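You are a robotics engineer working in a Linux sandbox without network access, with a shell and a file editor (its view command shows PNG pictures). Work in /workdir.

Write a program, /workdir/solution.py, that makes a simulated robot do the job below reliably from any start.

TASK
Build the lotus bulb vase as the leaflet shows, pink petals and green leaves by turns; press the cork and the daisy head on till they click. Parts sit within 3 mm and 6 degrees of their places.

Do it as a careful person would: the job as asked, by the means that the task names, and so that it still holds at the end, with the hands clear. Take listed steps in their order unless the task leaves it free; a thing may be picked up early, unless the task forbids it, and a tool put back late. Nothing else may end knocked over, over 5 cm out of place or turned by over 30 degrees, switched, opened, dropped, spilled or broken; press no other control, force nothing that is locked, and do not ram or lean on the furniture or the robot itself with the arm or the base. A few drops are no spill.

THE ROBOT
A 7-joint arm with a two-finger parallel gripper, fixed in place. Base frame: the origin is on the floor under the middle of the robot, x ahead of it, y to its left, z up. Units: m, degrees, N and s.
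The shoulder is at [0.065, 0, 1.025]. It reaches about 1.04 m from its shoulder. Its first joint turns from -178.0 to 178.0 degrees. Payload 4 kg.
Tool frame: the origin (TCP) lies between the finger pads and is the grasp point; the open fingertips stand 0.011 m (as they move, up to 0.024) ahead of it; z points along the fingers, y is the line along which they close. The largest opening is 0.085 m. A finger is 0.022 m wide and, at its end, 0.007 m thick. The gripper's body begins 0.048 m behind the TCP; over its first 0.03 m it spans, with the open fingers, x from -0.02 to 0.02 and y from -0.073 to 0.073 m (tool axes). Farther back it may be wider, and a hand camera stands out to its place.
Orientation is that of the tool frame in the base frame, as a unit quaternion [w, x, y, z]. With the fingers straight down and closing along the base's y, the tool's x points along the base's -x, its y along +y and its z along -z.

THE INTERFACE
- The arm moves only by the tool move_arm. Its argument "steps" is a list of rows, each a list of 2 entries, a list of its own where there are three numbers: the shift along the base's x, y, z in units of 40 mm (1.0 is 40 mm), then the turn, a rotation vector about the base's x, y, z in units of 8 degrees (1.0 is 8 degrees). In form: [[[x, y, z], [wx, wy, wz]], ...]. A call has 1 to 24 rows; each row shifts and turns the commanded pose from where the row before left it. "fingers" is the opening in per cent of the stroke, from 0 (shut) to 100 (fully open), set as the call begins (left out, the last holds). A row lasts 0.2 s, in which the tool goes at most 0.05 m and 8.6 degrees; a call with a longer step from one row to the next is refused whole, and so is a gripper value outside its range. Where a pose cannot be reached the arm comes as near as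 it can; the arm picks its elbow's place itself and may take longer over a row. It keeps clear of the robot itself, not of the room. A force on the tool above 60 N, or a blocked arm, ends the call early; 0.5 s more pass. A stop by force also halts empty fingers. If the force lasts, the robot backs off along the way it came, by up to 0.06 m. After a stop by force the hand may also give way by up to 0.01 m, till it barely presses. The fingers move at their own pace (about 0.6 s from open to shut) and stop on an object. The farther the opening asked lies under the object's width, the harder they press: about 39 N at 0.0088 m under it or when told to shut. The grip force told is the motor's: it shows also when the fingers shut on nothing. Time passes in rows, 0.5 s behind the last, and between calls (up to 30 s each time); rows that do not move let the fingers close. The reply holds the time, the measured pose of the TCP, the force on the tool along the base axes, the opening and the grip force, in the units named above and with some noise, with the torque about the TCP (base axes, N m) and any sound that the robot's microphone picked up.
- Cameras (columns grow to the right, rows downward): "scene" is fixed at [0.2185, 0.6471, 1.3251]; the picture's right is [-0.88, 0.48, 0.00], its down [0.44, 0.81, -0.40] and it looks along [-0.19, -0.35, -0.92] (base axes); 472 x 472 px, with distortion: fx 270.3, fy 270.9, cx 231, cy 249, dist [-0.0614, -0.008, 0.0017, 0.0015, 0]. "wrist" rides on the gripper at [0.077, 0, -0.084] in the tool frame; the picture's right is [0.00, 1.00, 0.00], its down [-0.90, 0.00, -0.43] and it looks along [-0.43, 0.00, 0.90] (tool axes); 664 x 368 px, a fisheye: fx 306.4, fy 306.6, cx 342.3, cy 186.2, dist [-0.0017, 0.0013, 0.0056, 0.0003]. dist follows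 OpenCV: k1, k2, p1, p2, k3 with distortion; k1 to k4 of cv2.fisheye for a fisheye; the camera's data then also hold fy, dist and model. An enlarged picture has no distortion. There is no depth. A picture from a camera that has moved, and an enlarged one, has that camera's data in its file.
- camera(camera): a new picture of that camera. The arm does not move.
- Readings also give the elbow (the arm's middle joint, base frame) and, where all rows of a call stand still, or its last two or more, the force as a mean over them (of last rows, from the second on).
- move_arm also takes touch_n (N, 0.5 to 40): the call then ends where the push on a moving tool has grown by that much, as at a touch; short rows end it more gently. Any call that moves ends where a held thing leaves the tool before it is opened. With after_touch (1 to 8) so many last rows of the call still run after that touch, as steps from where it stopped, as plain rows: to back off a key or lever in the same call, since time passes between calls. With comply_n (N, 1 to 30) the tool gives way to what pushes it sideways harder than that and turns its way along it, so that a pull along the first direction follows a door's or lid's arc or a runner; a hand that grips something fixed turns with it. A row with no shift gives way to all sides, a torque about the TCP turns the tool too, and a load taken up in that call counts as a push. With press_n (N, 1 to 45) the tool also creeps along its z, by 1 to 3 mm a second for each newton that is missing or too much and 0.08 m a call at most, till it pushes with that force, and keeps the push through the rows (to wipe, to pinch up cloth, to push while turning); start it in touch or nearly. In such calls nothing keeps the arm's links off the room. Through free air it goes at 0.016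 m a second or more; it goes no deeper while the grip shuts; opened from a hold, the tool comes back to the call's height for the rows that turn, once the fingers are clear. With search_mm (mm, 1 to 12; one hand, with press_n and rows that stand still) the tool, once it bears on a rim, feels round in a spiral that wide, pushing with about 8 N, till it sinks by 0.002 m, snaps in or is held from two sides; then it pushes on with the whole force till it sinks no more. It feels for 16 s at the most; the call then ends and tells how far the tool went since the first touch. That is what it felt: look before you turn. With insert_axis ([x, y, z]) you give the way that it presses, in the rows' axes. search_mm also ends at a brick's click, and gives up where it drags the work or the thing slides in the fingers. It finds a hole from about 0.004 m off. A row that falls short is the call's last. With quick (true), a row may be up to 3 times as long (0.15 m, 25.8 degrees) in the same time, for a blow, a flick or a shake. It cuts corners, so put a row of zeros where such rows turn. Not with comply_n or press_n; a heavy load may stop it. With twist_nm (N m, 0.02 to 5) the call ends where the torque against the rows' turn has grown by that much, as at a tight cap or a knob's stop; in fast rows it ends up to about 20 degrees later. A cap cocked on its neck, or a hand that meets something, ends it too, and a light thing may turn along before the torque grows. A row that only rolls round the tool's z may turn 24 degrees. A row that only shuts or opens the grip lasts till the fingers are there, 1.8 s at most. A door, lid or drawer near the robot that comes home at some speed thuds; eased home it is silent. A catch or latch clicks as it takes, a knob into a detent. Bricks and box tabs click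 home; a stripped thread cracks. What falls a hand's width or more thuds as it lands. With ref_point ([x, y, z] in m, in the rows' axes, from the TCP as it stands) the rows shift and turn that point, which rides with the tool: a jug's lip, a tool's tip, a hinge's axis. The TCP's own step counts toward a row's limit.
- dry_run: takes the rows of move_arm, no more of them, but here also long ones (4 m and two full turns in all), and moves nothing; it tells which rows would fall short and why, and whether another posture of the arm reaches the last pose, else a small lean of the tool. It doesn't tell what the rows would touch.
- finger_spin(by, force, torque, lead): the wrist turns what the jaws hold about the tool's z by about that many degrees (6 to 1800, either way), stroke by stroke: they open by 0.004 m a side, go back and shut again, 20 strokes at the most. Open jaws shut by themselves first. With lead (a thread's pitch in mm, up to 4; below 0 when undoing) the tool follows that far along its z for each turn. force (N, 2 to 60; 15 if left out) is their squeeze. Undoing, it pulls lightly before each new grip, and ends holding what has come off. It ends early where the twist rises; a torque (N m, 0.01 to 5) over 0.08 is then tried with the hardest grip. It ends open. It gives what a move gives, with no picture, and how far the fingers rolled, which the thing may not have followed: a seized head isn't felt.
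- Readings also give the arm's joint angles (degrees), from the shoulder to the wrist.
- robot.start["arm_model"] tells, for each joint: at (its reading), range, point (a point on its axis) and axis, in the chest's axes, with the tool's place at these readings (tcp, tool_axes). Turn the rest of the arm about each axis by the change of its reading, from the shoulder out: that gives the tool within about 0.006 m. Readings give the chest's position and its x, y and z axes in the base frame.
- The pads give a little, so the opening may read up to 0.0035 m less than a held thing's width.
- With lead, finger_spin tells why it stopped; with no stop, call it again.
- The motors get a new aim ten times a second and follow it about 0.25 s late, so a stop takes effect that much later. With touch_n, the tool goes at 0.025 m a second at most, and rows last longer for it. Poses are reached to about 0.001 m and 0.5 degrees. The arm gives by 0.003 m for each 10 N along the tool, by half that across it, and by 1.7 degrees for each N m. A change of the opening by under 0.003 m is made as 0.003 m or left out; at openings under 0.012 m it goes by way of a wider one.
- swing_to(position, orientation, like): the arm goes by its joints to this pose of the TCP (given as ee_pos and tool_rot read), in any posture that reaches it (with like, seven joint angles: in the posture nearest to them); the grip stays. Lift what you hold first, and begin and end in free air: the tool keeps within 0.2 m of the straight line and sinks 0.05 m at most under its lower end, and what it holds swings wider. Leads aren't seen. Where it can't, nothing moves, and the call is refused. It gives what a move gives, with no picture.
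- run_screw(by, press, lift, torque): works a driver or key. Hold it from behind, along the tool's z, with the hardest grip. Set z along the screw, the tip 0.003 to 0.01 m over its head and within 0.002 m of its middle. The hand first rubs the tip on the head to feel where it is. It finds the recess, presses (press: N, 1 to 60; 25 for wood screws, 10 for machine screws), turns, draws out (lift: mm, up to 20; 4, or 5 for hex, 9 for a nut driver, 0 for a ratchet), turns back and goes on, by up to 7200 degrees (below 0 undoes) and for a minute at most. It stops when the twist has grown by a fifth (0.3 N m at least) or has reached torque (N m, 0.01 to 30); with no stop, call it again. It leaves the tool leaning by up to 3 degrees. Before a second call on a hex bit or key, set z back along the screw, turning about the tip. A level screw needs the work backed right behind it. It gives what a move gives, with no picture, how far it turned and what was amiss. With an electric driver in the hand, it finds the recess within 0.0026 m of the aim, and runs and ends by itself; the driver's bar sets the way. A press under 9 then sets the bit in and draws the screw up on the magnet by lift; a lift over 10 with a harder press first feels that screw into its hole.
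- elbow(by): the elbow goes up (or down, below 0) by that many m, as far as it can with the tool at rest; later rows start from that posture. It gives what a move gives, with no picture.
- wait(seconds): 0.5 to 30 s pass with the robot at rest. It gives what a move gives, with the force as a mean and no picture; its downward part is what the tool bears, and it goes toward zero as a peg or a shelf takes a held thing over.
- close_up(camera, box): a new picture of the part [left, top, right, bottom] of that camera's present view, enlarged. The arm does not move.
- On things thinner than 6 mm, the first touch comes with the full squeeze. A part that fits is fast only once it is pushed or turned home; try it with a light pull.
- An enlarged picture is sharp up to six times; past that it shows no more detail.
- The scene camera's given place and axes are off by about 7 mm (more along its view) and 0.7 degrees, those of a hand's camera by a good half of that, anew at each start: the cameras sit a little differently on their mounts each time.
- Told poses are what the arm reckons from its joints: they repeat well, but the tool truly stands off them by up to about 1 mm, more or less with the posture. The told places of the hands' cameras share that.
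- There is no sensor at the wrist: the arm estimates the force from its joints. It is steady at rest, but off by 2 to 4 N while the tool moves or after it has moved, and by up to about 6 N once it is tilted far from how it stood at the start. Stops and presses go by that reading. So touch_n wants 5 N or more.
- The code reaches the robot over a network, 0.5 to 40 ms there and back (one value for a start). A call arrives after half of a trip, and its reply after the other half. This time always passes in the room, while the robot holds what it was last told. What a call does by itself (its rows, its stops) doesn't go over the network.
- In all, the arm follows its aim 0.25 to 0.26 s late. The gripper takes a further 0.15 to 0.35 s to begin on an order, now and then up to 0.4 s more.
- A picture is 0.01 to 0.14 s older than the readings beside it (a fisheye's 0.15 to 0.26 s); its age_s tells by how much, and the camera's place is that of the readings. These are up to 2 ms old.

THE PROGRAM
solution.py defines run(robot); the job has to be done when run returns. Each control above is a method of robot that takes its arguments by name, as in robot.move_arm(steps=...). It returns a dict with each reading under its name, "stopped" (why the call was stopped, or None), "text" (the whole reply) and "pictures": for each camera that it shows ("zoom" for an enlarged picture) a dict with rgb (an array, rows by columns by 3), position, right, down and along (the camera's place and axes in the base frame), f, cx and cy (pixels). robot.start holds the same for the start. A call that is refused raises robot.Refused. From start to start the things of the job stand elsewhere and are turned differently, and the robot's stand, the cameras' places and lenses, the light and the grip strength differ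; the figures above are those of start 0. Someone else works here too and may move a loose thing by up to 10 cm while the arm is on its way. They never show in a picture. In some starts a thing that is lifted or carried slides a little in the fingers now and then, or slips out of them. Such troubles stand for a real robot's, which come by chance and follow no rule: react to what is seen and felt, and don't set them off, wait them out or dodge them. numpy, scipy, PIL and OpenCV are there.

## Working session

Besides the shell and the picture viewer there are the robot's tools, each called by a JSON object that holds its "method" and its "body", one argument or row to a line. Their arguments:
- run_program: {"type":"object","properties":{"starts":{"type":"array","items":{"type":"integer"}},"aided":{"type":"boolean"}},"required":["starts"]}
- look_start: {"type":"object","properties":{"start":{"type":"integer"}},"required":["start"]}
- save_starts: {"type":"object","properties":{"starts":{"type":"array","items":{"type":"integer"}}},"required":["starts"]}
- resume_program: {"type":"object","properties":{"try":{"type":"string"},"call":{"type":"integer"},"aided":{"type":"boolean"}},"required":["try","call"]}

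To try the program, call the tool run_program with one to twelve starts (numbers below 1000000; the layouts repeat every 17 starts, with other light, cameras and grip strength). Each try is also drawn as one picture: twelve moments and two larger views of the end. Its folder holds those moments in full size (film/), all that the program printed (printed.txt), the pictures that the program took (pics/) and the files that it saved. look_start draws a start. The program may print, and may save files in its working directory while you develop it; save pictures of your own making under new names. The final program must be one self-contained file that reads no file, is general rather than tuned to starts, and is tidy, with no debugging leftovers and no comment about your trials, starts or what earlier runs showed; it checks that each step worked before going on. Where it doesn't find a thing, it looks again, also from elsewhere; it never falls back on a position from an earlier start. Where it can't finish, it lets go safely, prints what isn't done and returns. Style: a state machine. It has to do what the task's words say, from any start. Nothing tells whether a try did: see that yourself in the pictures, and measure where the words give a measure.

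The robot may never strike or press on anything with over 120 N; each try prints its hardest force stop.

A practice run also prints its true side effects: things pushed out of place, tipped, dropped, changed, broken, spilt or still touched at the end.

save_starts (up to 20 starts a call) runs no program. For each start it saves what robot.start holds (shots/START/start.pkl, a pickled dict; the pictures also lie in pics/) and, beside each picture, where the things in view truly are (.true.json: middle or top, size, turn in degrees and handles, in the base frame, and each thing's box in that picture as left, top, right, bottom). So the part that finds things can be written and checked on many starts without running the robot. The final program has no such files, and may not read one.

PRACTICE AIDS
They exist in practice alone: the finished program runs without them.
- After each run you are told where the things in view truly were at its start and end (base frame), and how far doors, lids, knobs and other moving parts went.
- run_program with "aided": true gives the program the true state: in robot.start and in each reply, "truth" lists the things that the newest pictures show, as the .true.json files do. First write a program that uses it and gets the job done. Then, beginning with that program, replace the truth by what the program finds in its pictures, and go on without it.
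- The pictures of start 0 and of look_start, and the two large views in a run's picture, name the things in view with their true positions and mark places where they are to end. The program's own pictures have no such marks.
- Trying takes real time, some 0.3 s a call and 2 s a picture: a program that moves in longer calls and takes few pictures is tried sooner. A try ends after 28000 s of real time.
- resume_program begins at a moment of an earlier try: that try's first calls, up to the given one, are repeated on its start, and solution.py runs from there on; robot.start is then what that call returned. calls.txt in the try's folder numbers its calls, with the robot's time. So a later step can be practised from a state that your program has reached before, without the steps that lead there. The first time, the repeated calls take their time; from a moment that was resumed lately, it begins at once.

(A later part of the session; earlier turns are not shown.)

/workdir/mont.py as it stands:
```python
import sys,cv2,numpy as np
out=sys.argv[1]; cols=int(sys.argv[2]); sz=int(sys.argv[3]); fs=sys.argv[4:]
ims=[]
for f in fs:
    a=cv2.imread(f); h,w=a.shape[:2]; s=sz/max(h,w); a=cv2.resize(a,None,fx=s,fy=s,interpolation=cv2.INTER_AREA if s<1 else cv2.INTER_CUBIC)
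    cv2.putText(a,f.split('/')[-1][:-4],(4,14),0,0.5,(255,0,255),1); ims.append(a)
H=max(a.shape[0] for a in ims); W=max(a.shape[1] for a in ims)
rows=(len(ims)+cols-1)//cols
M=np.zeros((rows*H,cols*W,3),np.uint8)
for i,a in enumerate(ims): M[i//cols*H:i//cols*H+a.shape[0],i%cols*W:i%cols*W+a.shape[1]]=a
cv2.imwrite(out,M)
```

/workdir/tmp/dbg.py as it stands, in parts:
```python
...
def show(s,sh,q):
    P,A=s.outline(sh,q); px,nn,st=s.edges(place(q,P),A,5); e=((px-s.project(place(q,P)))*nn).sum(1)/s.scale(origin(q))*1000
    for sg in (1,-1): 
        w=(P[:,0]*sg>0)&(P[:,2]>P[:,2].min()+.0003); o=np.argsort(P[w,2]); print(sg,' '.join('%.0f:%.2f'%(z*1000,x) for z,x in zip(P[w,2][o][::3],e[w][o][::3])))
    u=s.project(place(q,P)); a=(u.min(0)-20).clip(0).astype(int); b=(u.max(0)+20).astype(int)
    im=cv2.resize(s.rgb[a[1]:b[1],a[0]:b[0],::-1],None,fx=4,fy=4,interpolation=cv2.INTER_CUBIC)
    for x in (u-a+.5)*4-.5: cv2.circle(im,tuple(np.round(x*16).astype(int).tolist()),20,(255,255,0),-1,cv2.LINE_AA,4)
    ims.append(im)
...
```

```bash
cd /workdir && cat > show.sh <<'EOF'
#!/bin/bash
# show.sh RUN from_regex [n]: compact log
sed -n "/$2/,\$p" /workdir/runs/$1/log.txt | sed -e "s/stopped in row \([0-9]*\): the force on the tool changed by as much as was asked/TOUCH \1/" -e "s/{'touch_n': \([0-9]*\)}/t\1/" -e 's/ cpu [0-9]*//' -e 's/  */ /g' | awk '/^ at /{printf "%s",$0; next}{printf "\n%s",$0}' | cut -c1-190 | head -${3:-60}
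EOF
chmod +x show.sh; ./show.sh 027_start11 'APPROACH leaf' 32; echo; ./show.sh 027_start9 'APPROACH petal' 45
```

```text
APPROACH leaf #336
 plan w18 cost 0.11 lean 17->35 roll 57->44 final ('disc', 1) [ 0. 4.7 47.5]
 confirm leaf True [344.6 467.5 801.3] tilt 1.7 moved [ 0.5 -0.1 -0.1] shot 63
GRASP leaf #340
 #342 5 t7 z818.7 F [-2.5, -0.8, 2.1] w32.0 0.0 | | 
 #343 2 t7 z816.5 F [-2.0, -0.2, 1.9] w32.0 0.1 | | 
 #344 3 {'fingers': 10.588235294117649} z816.5 F [-1.6, -0.1, 1.8] w18.0 27.5 | | 
CARRY leaf #345
 measure leaf 0.63 [-0.3 -1.82 3.25] mm [-0.4 0.4 -0.8] deg shot 64
 disc 0.70 [ 0.63 -0.18 -0.01] mm [-0. -0. -0.1] deg shot 65
INSERT leaf #349
 #360 19 t5 z823.3 F [-1.5, -1.0, -1.3] w18.0 27.2 | TOUCH 4 |  at [-0.1 -0.8 16.3]
 #364 19 t5 z823.4 F [-2.0, 0.5, 0.0] w18.0 27.5 | TOUCH 4 |  at [ 0.3 0.4 16.1]
 #375 19 t5 z822.2 F [-2.8, -1.8, -1.1] w18.0 26.7 | TOUCH 4 |  at [-0.4 -2. 15.6]
 #380 19 t5 z823.0 F [-2.8, 0.1, -1.9] w18.0 28.1 | TOUCH 5 |  at [ 1. -0.5 15.9]
 #387 19 t5 z823.0 F [-2.9, -0.6, 0.0] w18.0 27.1 | TOUCH 4 |  at [-0.7 -0.4 15.9]
 #398 19 t5 z823.4 F [-0.8, -0.4, -1.0] w18.0 27.5 | TOUCH 4 |  at [ 0.1 0.9 15.8]
 #409 19 t5 z816.5 F [-2.1, -0.8, 0.1] w18.0 27.2 | TOUCH 11 |  at [-0.4 -1.9 9.6]
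 #410 13 t6 z816.2 F [-1.9, -0.7, 0.4] w18.0 27.3 | TOUCH 5 |  at [-0.4 -2. 9.3]
 #411 12 t8 z813.1 F [-1.1, -0.4, 0.0] w18.0 27.2 | TOUCH 8 |  at [-0.5 -1.9 6.1]
RECOVER leaf #412 the leaf does not go in
 short 16.84
CARRY leaf #413
 measure leaf 0.79 [ 0.19 2.43 -2.65] mm [ 0.2 -0.2 0.3] deg shot 66
 disc 0.76 [-0.07 -0.24 -0.01] mm [-0. -0. -0.1] deg shot 67
INSERT leaf #417
 #423 20 t5 z810.0 F [-1.1, 0.1, 0.6] w18.0 27.4 | TOUCH 20 |  at [-0.6 -0.7 0.5]
RELEASE leaf #423
 short 0.53
CHECK leaf #426
 measure leaf 0.70 [-0.36 0.14 -0.49] mm [ 7.7 -0.1 0.4] deg shot 69


APPROACH petal #207
 plan w18 cost 0.01 lean 8->15 roll 80->61 final ('disc', 1) [-0. -1.6 58.1]
 confirm petal True [234.1 485.3 811. ] tilt 3.0 moved [ 0.8 0. -0. ] shot 43
GRASP petal #211
 #213 5 t7 z828.5 F [-0.3, -1.0, 0.5] w32.3 0.0 | | 
 #214 3 t7 z826.0 F [-1.1, -0.8, 0.9] w32.3 0.1 | | 
 #215 3 {'fingers': 10.588235294117649} z826.0 F [-0.9, -0.9, 0.4] w18.0 54.6 | | 
CARRY petal #216
 measure petal 0.82 [ 0.04 -2.27 -0.91] mm [-0.7 -0.2 1.4] deg shot 44
 disc 1.00 [-0.06 -0.75 0.06] mm [-0. 0. 0.] deg shot 45
INSERT petal #220
 #229 19 t5 z834.7 F [-0.6, -0.5, 0.2] w18.0 54.2 | TOUCH 7 |  at [-0.2 -0.3 13. ]
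 #235 20 t5 z834.6 F [1.2, -0.9, 0.1] w18.0 54.5 | TOUCH 7 |  at [-0.2 0. 13.1]
 #240 19 t5 z822.3 F [-0.8, -0.8, 1.1] w18.0 54.5 | TOUCH 19 |  at [ 0.5 -1.1 -0.5]
RELEASE petal #240
 short -0.47
CHECK petal #243
 disc 0.99 [0.07 0.13 0.13] mm [-0. -0. -0.] deg shot 46
 measure petal 0.84 [ 0.04 0.02 -0.25] mm [-0.3 0.2 -0.5] deg shot 47
 off [ 0.04 -0. -0.25] mm [-4.3 0.2 -0.5] deg
CHOOSE petal #246
APPROACH petal #246
 plan w18 cost 0.00 lean 2->20 roll 61->2 final ('disc', 0) [ 0. 0. 58.1]
 confirm petal True [155.8 547.1 811.1] tilt 2.6 moved [0. 0.4 0. ] shot 48
GRASP petal #250
 #252 5 t7 z828.2 F [-0.7, -1.0, 1.0] w31.7 0.0 | | 
 #258 2 t7 z825.6 F [0.4, -0.6, 1.1] w31.7 0.0 | | 
 #259 3 {'fingers': 10.588235294117649} z825.7 F [0.4, -0.7, 1.4] w18.0 44.2 | | 
CARRY petal #260
 measure petal 0.64 [-0.19 -1.31 -0.26] mm [-0.5 0.3 0.6] deg shot 49
 disc 1.00 [0.2 0.31 0.15] mm [-0. 0. 0.] deg shot 50
INSERT petal #264
 #268 19 t5 z821.5 F [0.1, -0.8, 4.5] w18.0 44.3 | |  at [ 0.1 -0.4 0.5]
RELEASE petal #268
 short 0.54
CHECK petal #271
 disc 0.95 [ 0.13 -0.24 0.07] mm [-0. 0. 0.] deg shot 51
 measure petal 0.74 [-0.11 -0.4 0.23] mm [ 0.5 0.1 -0.1] deg shot 52
 off [-0.11 -0.38 0.25] mm [-3.5 0.1 -0.1] deg
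CHOOSE petal #274
APPROACH petal #274
 plan w18 cost 0.01 lean 2->25 roll 61->-47 final ('disc', 3) [ 0. 1.6 58.1]
 confirm petal True [185.1 422.2 811. ] tilt 3.0 moved [ 0.1 -0.2 -0. ] shot 53
GRASP petal #278
```

```bash
cd /workdir && for r in 11 4 9; do grep -hE '^(   plan|   measure (petal|leaf|stem|daisy)|RECOVER|RELEASE|       at)' runs/027_start$r/log.txt | sed -n '/plan w18/,$p' | awk '/plan/{printf "\n%s %s", $6, $10 $11 $12; next} /measure/{printf " |m%s %s %s %s #%s|", $3,$4,$5,$6,$NF; next} /^ *at/{gsub(/ +/," ");printf "%s", substr($0,4); next} /RELEASE/{printf " REL"; next} {printf " FAIL"}' | cut -c1-420; echo; done
```

```text
2->20 ('disc',3)[ |m0.83 [-0.12 1.18 -1.04] #44| [0.2 0.9 2.9] [ 0.5 0.6 -0.9] REL |m0.83 [-0.09 0. -0.25] #47|
9->15 ('disc',1)[ |m0.82 [ 0.28 1.21 #49| [-0.5 -0.1 12.1] [-0.3 0.9 -0.4] REL |m0.89 [-0.15 -0.28 -0.52] #52|
12->10 ('disc',2)[ |m1.03 [ 0.68 1.03 #54| [ 0.8 0.3 11.8] [ 0.5 1. -0.3] REL |m0.90 [ 0.2 -0.11 #57|
18->5 ('disc',0)[-0. |m1.01 [-0.28 -0.09 -0.39] #59| [-0.2 0.1 6.7] [0.3 0.5 0.6] REL |m0.62 [ 0.2 -0.33 #62|
17->35 ('disc',1)[ |m0.63 [-0.3 -1.82 3.25] #64| [-0.1 -0.8 16.3] [ 0.3 0.4 16.1] [-0.4 -2. 15.6] [ 1. -0.5 15.9] [-0.7 -0.4 15.9] [ 0.1 0.9 15.8] [-0.4 -1.9 9.6] [-0.4 -2. 9.3] [-0.5 -1.9 6.1] FAIL |m0.79 [ 0.19 2.43 #66| [-0.6 -0.7 0.5] REL |m0.70 [-0.36 0.14 -0.49] #69|
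8->30 ('disc',2)[-0. |m0.89 [-0.19 -3.7 0.08] #71| [ 0.1 -0.2 15.2] [-0.4 1.4 16. ] [ 0.1 -1.4 15. ] [ 0.6 0.2 15.6] [-0.6 0.5 15.7] [ 0.1 1.9 16.1] [ 0. -1.7 14.6] FAIL |m0.85 [0.37 3.86 0.19] #73| [0. 0.9 0.5] REL |m0.76 [ 0.13 -0.03 #76|
5->25 ('disc',0)[ |m0.75 [ 0.61 -1.82 #78| [-0.6 -0.4 12.3] [-0.7 0.9 13.7] [ 0.8 -0.5 12.2] [ 0.4 0. 12.7] [-0.9 0. 13.1] [-0.1 1.5 14.1] [-0.3 -1.3 11.3] FAIL |m0.86 [0.02 2.39 4.87] #80| [ 0. 0.8 16. ] [ 0.2 1.1 10.8] [ 0.3 1. 10.8] [ 0.3 1.1 10.6] [ 0.7 -0.5 16.5] [ 0.7 0.5 14.8] [-0.3 0.3 11.6] [ 0.4 2.1 16.4] [ 0. -1.4 16.7] FAIL |m0.87 [-0.59 -1.31 -1.85] #82| [0.3 0.2 9.2] [0.4 0.2 9. ] [0.1 0.7 7. ] [-0.3 0.
2->20 ('disc',3)[ |m1.05 [ 0.3 1.4 #89| [ 0.3 0.7 11.6] [-0.3 0.6 -0.6] REL |m0.93 [-0.41 0.09 -0.4 #92|
0->0 ('cork',0)[ |m0.73 [-0.6 -0.42 -0.04] #94| [-0.3 -0.2 -1.2] REL |m0.15 [-0. 0.06 -0.02] #99| FAIL FAIL FAIL FAIL


2->20 ('disc',1)[ |m0.80 [ 0.22 -1.3 #44| [ 0.4 -0.3 12.4] [-0.4 0.6 13.6] [ 0.1 -0.2 -0.2] REL |m0.81 [-0.15 0.01 -0.63] #47|
8->25 ('disc',3)[-0. |m0.95 [-0.48 -1.31 -0.64] #49| [ 0. -0.5 -0.4] REL |m0.96 [ 0.2 0.02 #52|
7->10 ('disc',2)[ |m1.00 [ 0.12 -1.39 #54| [-0.1 -0.4 -0. ] REL |m0.92 [-0.24 -0.12 0.27] #57|
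16->5 ('disc',0)[-0. |m1.06 [-0.19 0.88 -3.38] #59| [-0.1 -0.4 9.9] [-0.1 -0.2 9.6] [-0.2 -0.1 9.5] [ 0.3 1.1 11.1] [-0.4 -1.2 9.9] [-0.4 -1.3 9.9] [-0.3 -1.6 9.9] [0.9 0.3 9.4] [1. 0.2 9.4] [1. 0.4 9.4] [-0.6 0.1 9.1] [-0.8 0.1 9.2] [-0.8 0.1 9.2] [-1. 0.7 10.4] [-0.8 0.7 10.3] [-0.8 0.9 9.3] [-0.1 -1. 9.7] [-0. -1.4 9.8] [ 0.2 -1.4 9.5] FAIL |m1.02 [ 0.46 -2.14 #61| [-0.2 -0.5 11.1] [ 0.5 0.9 12.7] [-0.1 -1.2 10.4]
10->30 ('disc',1)[ |m0.83 [ 0.07 0.69 #66| [-0.3 0.2 13.4] [ 0.1 0.4 -0.1] REL |m0.68 [-0.05 0. -0.14] #69|
10->30 ('disc',2)[-0. |m0.82 [ 0.17 1.09 #71| [-0.1 0.3 12. ] [-0.1 1. -0.2] REL |m0.75 [-0.23 -0.06 -0.73] #74|
12->10 ('disc',0)[-0. |m0.87 [-0.2 0.54 -1.13] #76| [-0. -0.4 -0.6] REL |m0.57 [ 0.14 0.02 #79|
0->20 ('disc',3)[ |m0.95 [-0.01 -1.11 -0.63] #81| [ 0.3 0.1 -0. ] REL |m0.72 [ 0.13 -0.08 #84|
0->0 ('cork',0)[ |m0.84 [-0.28 -0.56 0.13] #86| [-0.1 -0. -2.7] REL |m0.75 [-0.06 -0.07 -0.55] #91|
10->11 ('stem',0)[-3.6 |m0.81 [0.8 0.48 1.07] #93| |m0.73 [ 0.01 -0.03 #96| [-0.1 0.2 6.3] [-0.2 1.8 5.8] [ 0.3 -0.3 5.7] [1.7 0.2 6.8] [-1.3 0.8 7.1] [-0.5 2.3 6.8] [ 0.5 -1.9 6.9] FAIL |m0.80 [ 0.02 0.02 #97| |m0.31 [0.01 0.02 0.01] #100| FAIL |m0.80 [0.11 0.05 0.16] #101| |m0.21 [ 0.01 -0.08 #104| FAIL |m0.81 [-0.12 -0.14 -0.28] #105| FAIL


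8->15 ('disc',1)[-0. |m0.82 [ 0.04 -2.27 #44| [-0.2 -0.3 13. ] [-0.2 0. 13.1] [ 0.5 -1.1 -0.5] REL |m0.84 [ 0.04 0.02 #47|
2->20 ('disc',0)[ |m0.64 [-0.19 -1.31 -0.26] #49| [ 0.1 -0.4 0.5] REL |m0.74 [-0.11 -0.4 0.23] #52|
2->25 ('disc',3)[ |m0.75 [ 0.3 -2.42 #54| [ 0.1 0.5 14.1] [ 0.2 1.2 14.5] [ 0.6 -1.2 12.5] [ 1.1 0.2 13.9] [-1. 0.1 14.1] [ 0.2 1.8 14.7] [ 0.1 -1.5 12.1] FAIL |m0.78 [-0.01 -0.08 -0.19] #56| [ 0.2 0. 14.2] [ 0.2 0.1 13.8] [ 0.6 -1.3 12.2] [ 1.8 -0.2 13.7] [-1.2 -0.6 13.7] [ 0.5 1.9 14.6] [ 0.5 -1.4 11.7] FAIL |m0.79 [0.06 0.3 0.46] #58| [ 0.5 -0.9 1.9] [ 0.5 -0.9 1.7] [ 0.4 -0.7 1.6] REL |m0.84 [ 0.29 -0.73 #61|
18->5 ('disc',2)[ |m0.88 [ 0.55 0.92 #63| [0.5 0. 3.9] [-0.2 0. -0.5] REL |m0.91 [-0.36 -0.09 1.23] #66|
10->30 ('disc',3)[ |m0.77 [-0.07 -1.27 -0.33] #68| [-0.2 -0.2 12.6] [-0.1 0.7 14.5] [-0.3 -0.7 0.5] REL |m0.72 [-0.06 -0.8 0.05] #71|
15->35 ('disc',0)[ |m0.80 [-0.17 -1.23 -0.24] #73| [ 0.4 -0.4 13.3] [-0. 0.4 14.7] [-0.2 -1. 6.6] [-0.5 -0.9 0.3] REL |m0.58 [-0.34 -0.24 0.66] #76|
14->35 ('disc',2)[ |m0.88 [-0.1 -1.65 -0.36] #78| [-0.4 0.1 0.3] REL |m0.61 [ 0.12 -0.57 #81|
9->30 ('disc',1)[ |m0.79 [-0.46 1.63 -0.68] #83| [-0.2 1.1 -0.2] REL |m0.76 [0.36 0.42 0.46] #86|
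0->0 ('cork',0)[ |m0.74 [-0.85 1.01 0.02] #88| [-0.5 0.6 -2.8] REL |m0.37 [-0.09 -0.02 -0.08] #93|
0->0 ('stem',0)[ |m0.69 [0.41 0.67 1.33] #95| |m0.30 [-0.06 -0.01 0.06] #98| FAIL |m0.67 [0.29 0.46 0.53] #99| FAIL |m0.63 [0.01 0.22 0.23] #102| FAIL |m0.68 [-0.17 -0.05 -0.16] #104| FAIL
```

```bash
cd /workdir/runs && python3 ../mont.py ../tmp/m.png 4 480 027_start11/o064_leaf.jpg 027_start11/o066_leaf.jpg 027_start11/o071_leaf.jpg 027_start11/o073_leaf.jpg 027_start11/o078_leaf.jpg 027_start11/o080_leaf.jpg 027_start4/o059_petal.jpg 027_start9/o054_petal.jpg
```

```text
(no output)
```

View /workdir/tmp/m.png

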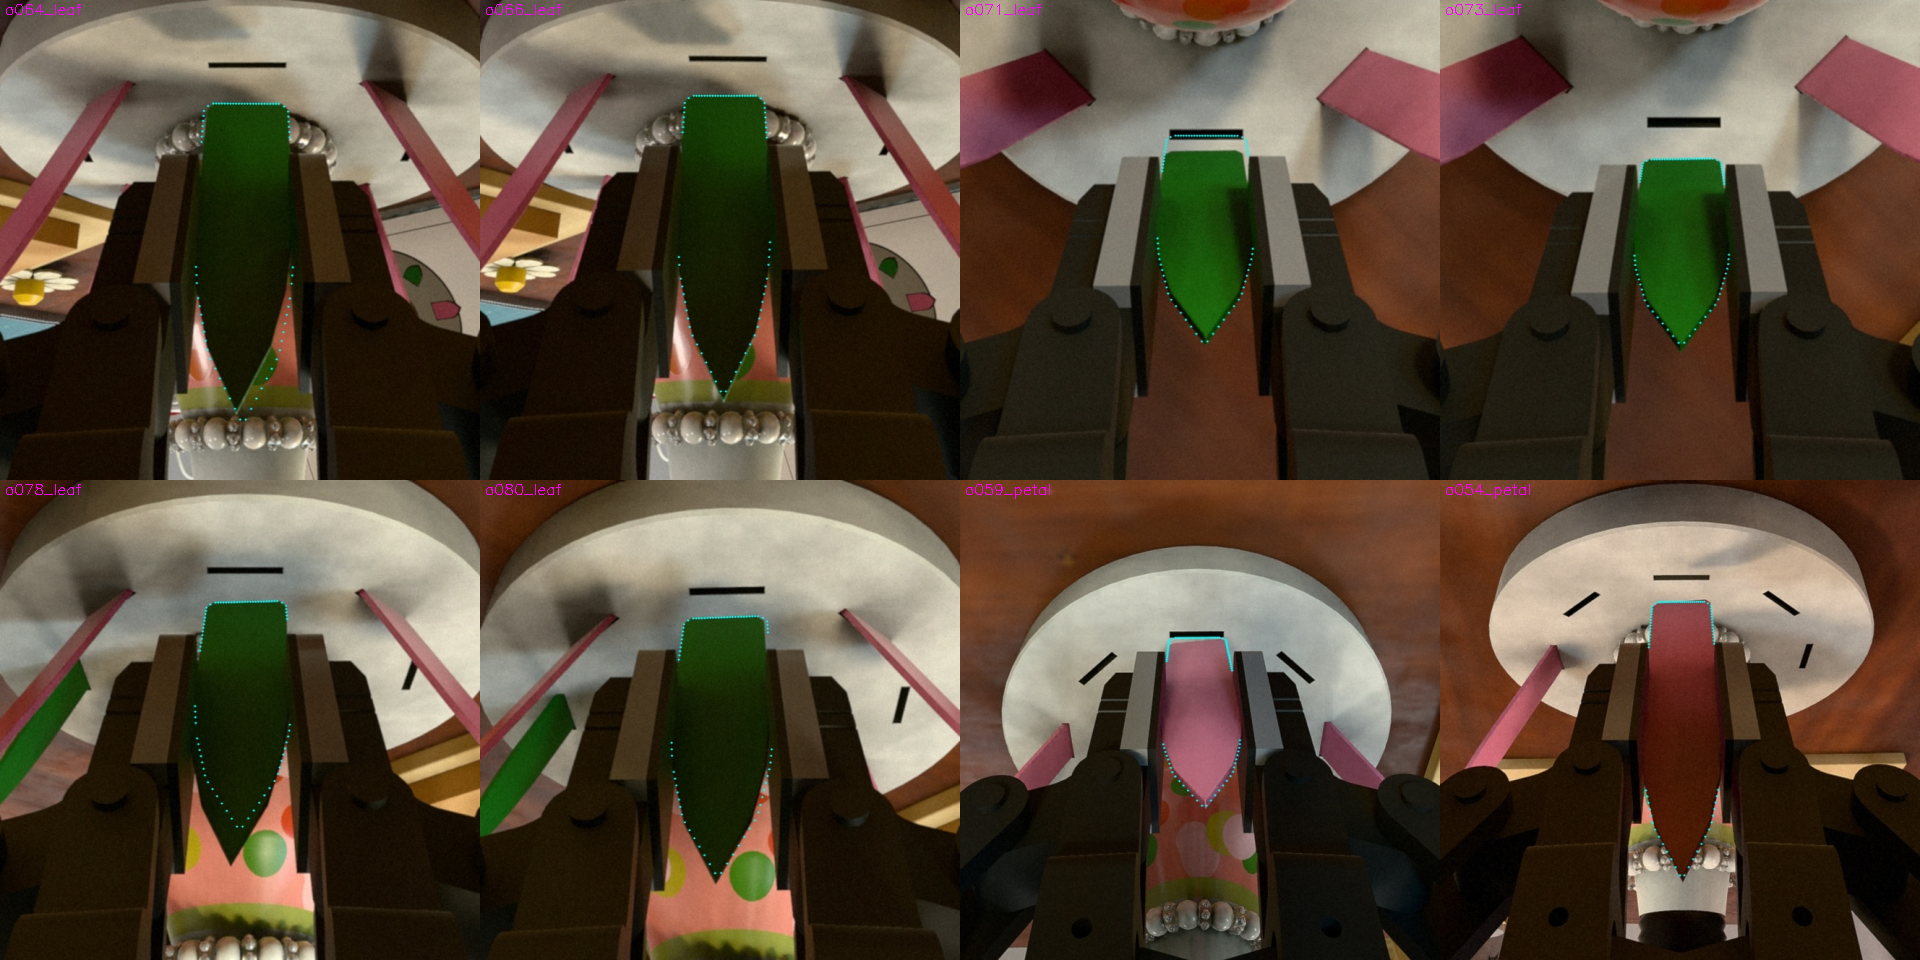

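```bash
cd /workdir/runs && python3 ../mont.py ../tmp/m.png 4 480 027_start11/o094_stem.jpg 027_start11/o099_stem.jpg 027_start4/o091_stem.jpg 027_start4/o092_c_daisy.jpg 027_start4/o093_daisy.jpg 027_start4/o094_bulb.jpg 027_start4/o095_cork.jpg 027_start4/o096_stem.jpg 027_start4/o100_stem.jpg 027_start9/o093_stem.jpg 027_start9/o098_stem.jpg 027_start9/o103_bulb.jpg; cd ..; ./show.sh 027_start4 'APPROACH stem' 36 | grep -v '^ #.* t7\|fingers'
```

```text
APPROACH stem #574
 plan w13 cost 0.00 lean 0->0 roll -42->-39 final ('cork', 0) [ 0. 0. 59.3]
 confirm stem True [618. 332.3 807.4] tilt 0.1 moved [-0.1 -0.1 -0. ] shot 85
GRASP stem #578
CARRY stem #583
 measure stem 0.84 [-0.28 -0.56 0.13] mm [-0.6 0.6 -0.1] deg shot 86
 measure bulb 0.66 [ 0.01 -0.03 -0.04] mm [ 0. 0. -0.] deg shot 87
 measure cork 0.74 [-0.05 0.04 -0.2 ] mm [-0.1 -0. 0. ] deg shot 88
INSERT stem #588
 #593 20 t5 z941.5 F [-1.7, 1.0, -0.5] w12.8 20.9 | |  at [-0.1 -0. -2.7]
RELEASE stem #593
 short -2.71
CHECK stem #596
 measure bulb 0.67 [ 0.18 0.07 -0.06] mm [-0. 0. -0.] deg shot 89
 measure cork 0.67 [-0.06 -0.1 -0.13] mm [-0. -0. 0.] deg shot 90
 measure stem 0.75 [-0.06 -0.07 -0.55] mm [-0. -1.4 -0. ] deg shot 91
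 off [-0.06 -0.07 -0.55] mm [-0. -1.4 -0. ] deg
CHOOSE stem #600
APPROACH daisy #600
 plan w17 cost 0.05 lean 10->11 roll 19->-30 final ('stem', 0) [-3.6 0. 35.7]
 confirm daisy True [717.8 334.3 771.4] tilt 0.6 moved [-0.2 -0.2 -0.1] shot 92
GRASP daisy #604
CARRY daisy #617
 measure daisy 0.81 [0.8 0.48 1.07] mm [ 0.5 -0.7 -0.1] deg shot 93
 measure bulb 0.61 [-0.21 -0.03 -0.03] mm [ 0. -0.1 0. ] deg shot 94
 measure cork 0.63 [-0.2 0.08 -0.02] mm [-0. -0. 0.] deg shot 95
 measure stem 0.73 [ 0.01 -0.03 -0.01] mm [ 0.6 -0.4 0. ] deg shot 96
INSERT daisy #623
 #634 12 t5 z995.3 F [-1.7, 1.3, 1.1] w16.8 21.4 | TOUCH 8 |  at [-0.1 0.2 6.3]
```

View /workdir/tmp/m.png

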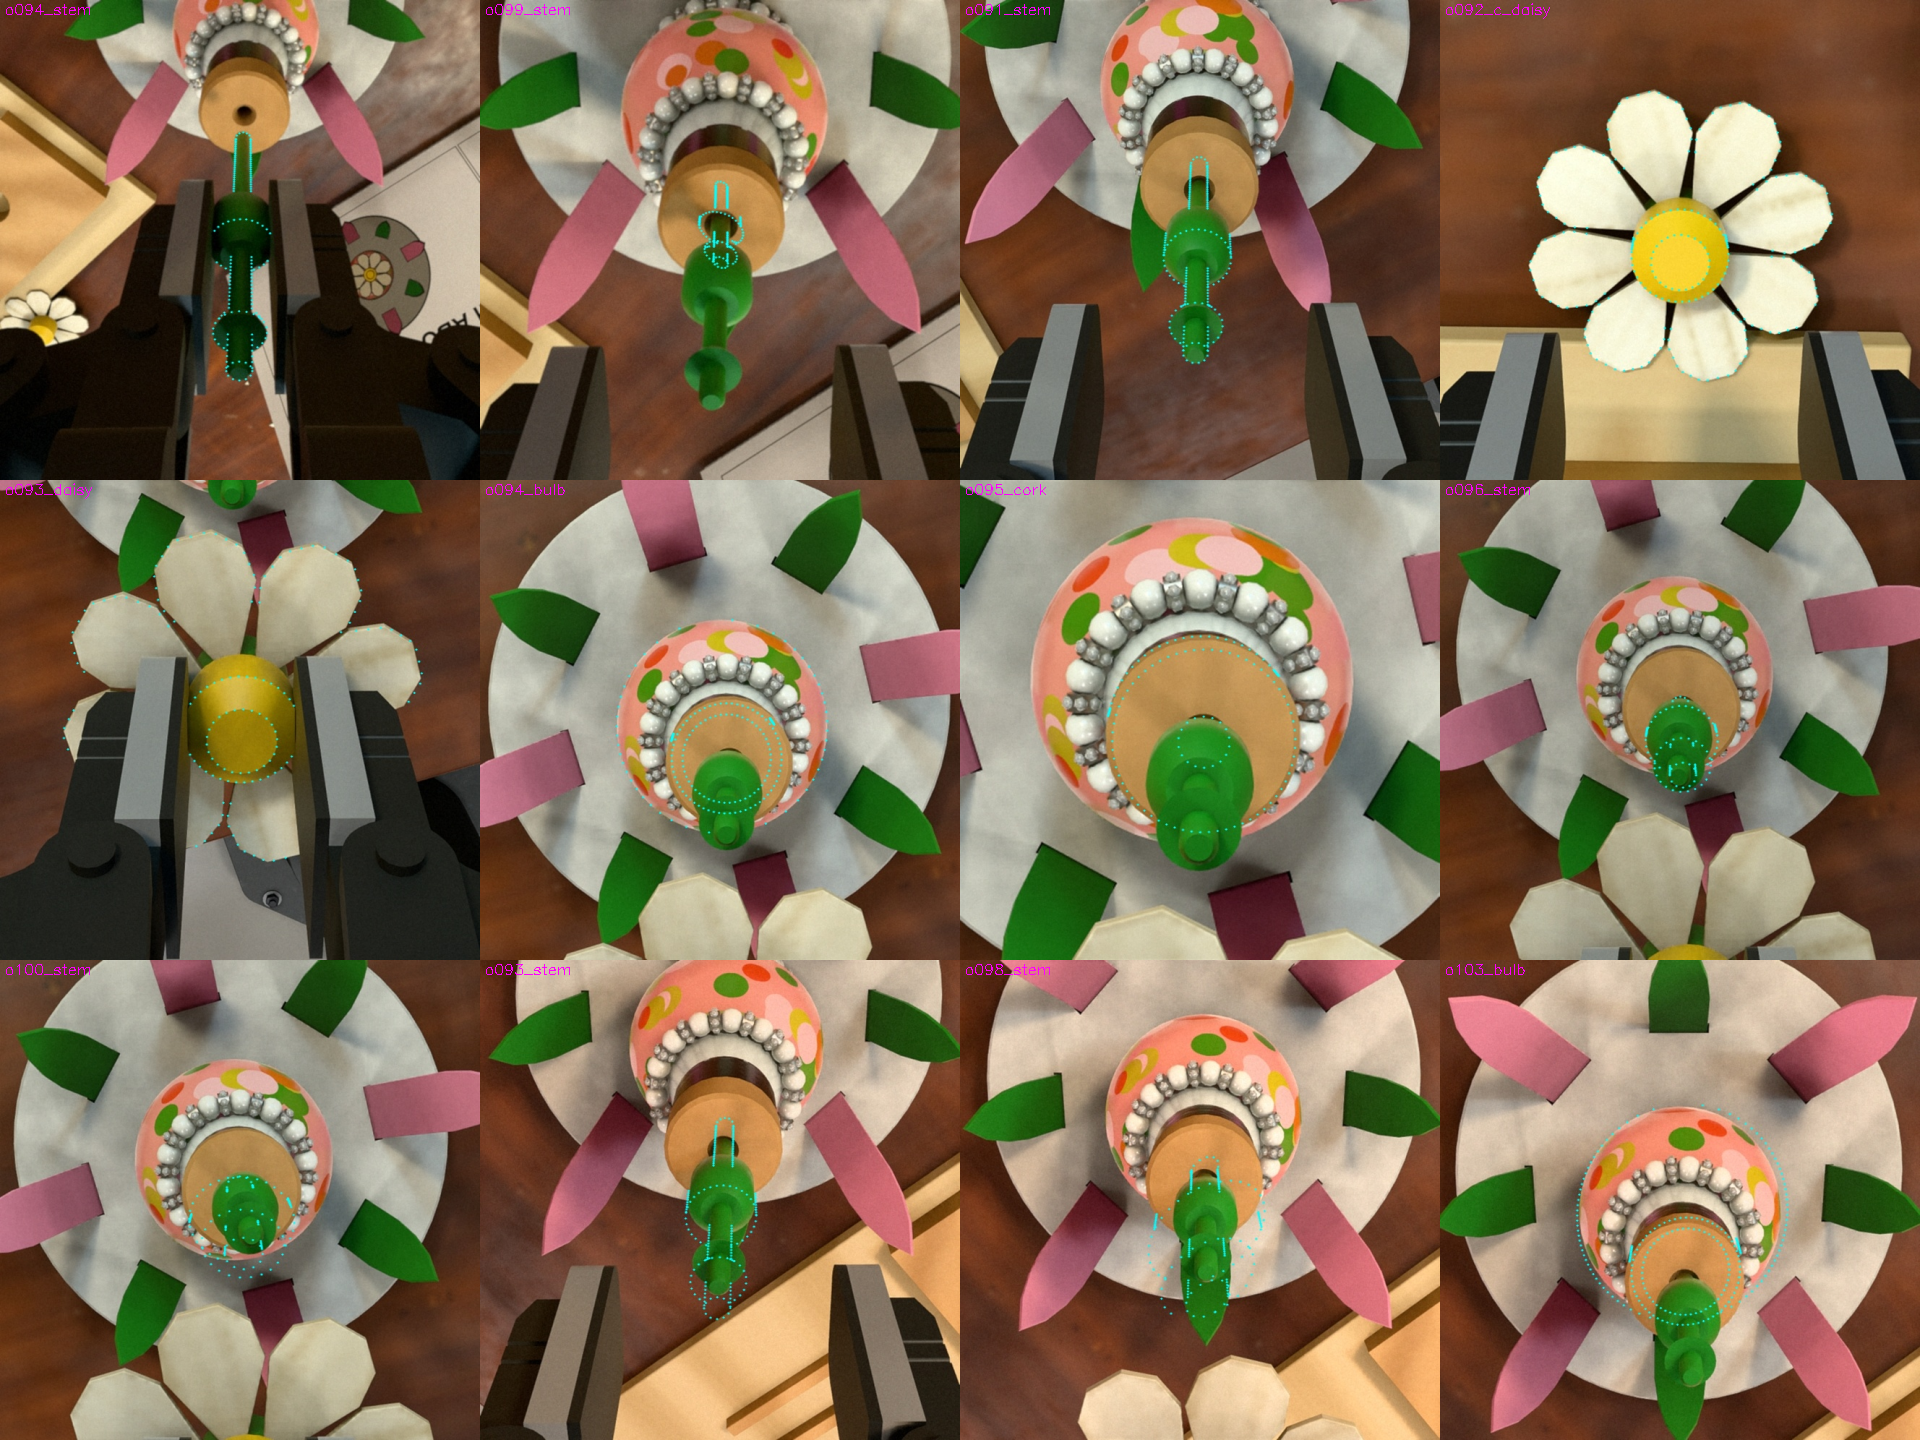

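```bash
cd /workdir; ./show.sh 027_start11 'RELEASE stem' 8; ./show.sh 027_start9 'CARRY stem' 22 | grep -v '^ #.* t7\|fingers';  ./show.sh 027_start4 'INSERT daisy' 16
```

```text
RELEASE stem #831
 short -1.18
CHECK stem #834
 measure bulb 0.70 [0.08 0.04 0.09] mm [-0. 0. -0.] deg shot 97
 measure cork 0.46 [ 0.02 -0.01 -0. ] mm [-0. 0. 0.] deg shot 98
 measure stem 0.15 [-0. 0.06 -0.02] mm [-0.1 -0. -0.2] deg shot 99
 off [-0. 0.06 -0.02] mm [-0.1 -0. -0.2] deg

CARRY stem #605
 measure stem 0.74 [-0.85 1.01 0.02] mm [0.5 0.9 0.2] deg shot 88
 measure bulb 0.69 [ 0.31 -0.18 -0.2 ] mm [ 0.1 0. -0. ] deg shot 89
 measure cork 0.72 [-0.23 0.01 -0.19] mm [ 0. -0. -0.] deg shot 90
INSERT stem #610
 #621 20 t5 z941.2 F [-0.9, -0.2, 0.1] w12.8 49.2 | |  at [-0.5 0.6 -2.8]
RELEASE stem #621
 short -2.83
CHECK stem #624
 measure bulb 0.71 [ 0.13 0.22 -0.16] mm [-0.1 0. -0. ] deg shot 91
 measure cork 0.69 [ 0.08 -0.11 -0.07] mm [-0. 0. 0.] deg shot 92
 measure stem 0.37 [-0.09 -0.02 -0.08] mm [0.2 0.5 0. ] deg shot 93
 off [-0.09 -0.02 -0.08] mm [0.2 0.5 0. ] deg
CHOOSE stem #628
APPROACH daisy #628
 plan w17 cost 0.00 lean 0->0 roll 50->46 final ('stem', 0) [ 0. 0. 36.]
 confirm daisy True [543. 90.2 778.3] tilt 0.1 moved [ 0.2 -0.8 -0.3] shot 94
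GRASP daisy #632

INSERT daisy #623
 #634 12 t5 z995.3 F [-1.7, 1.3, 1.1] w16.8 21.4 | TOUCH 8 |  at [-0.1 0.2 6.3]
 #645 12 t5 z994.8 F [-1.1, 0.7, -0.1] w16.8 20.9 | TOUCH 11 |  at [-0.2 1.8 5.8]
 #651 12 t5 z994.7 F [-2.6, 1.7, 0.0] w16.8 21.3 | TOUCH 10 |  at [ 0.3 -0.3 5.7]
 #662 12 t5 z995.8 F [-1.2, 1.8, 1.1] w16.8 22.1 | TOUCH 9 |  at [1.7 0.2 6.8]
 #673 12 t5 z996.1 F [-0.4, 0.7, -0.5] w16.8 21.7 | TOUCH 9 |  at [-1.3 0.8 7.1]
 #680 12 t5 z995.8 F [-1.6, 0.9, 0.4] w16.8 21.1 | TOUCH 8 |  at [-0.5 2.3 6.8]
 #684 12 t5 z995.9 F [-1.5, 1.5, 0.5] w16.8 21.6 | TOUCH 8 |  at [ 0.5 -1.9 6.9]
RECOVER daisy #685 the daisy does not go in
 short 10.29
CARRY daisy #686
 measure daisy 0.80 [ 0.02 0.02 -0.05] mm [ 0. -0.1 -0.4] deg shot 97
 measure bulb 0.56 [ 0.02 0.13 -0.17] mm [-0. 0. -0.] deg shot 98
 measure cork 0.61 [-0.22 -0.05 0.03] mm [ 0. -0. -0.] deg shot 99
 measure stem 0.31 [0.01 0.02 0.01] mm [0.2 0.3 0. ] deg shot 100
```

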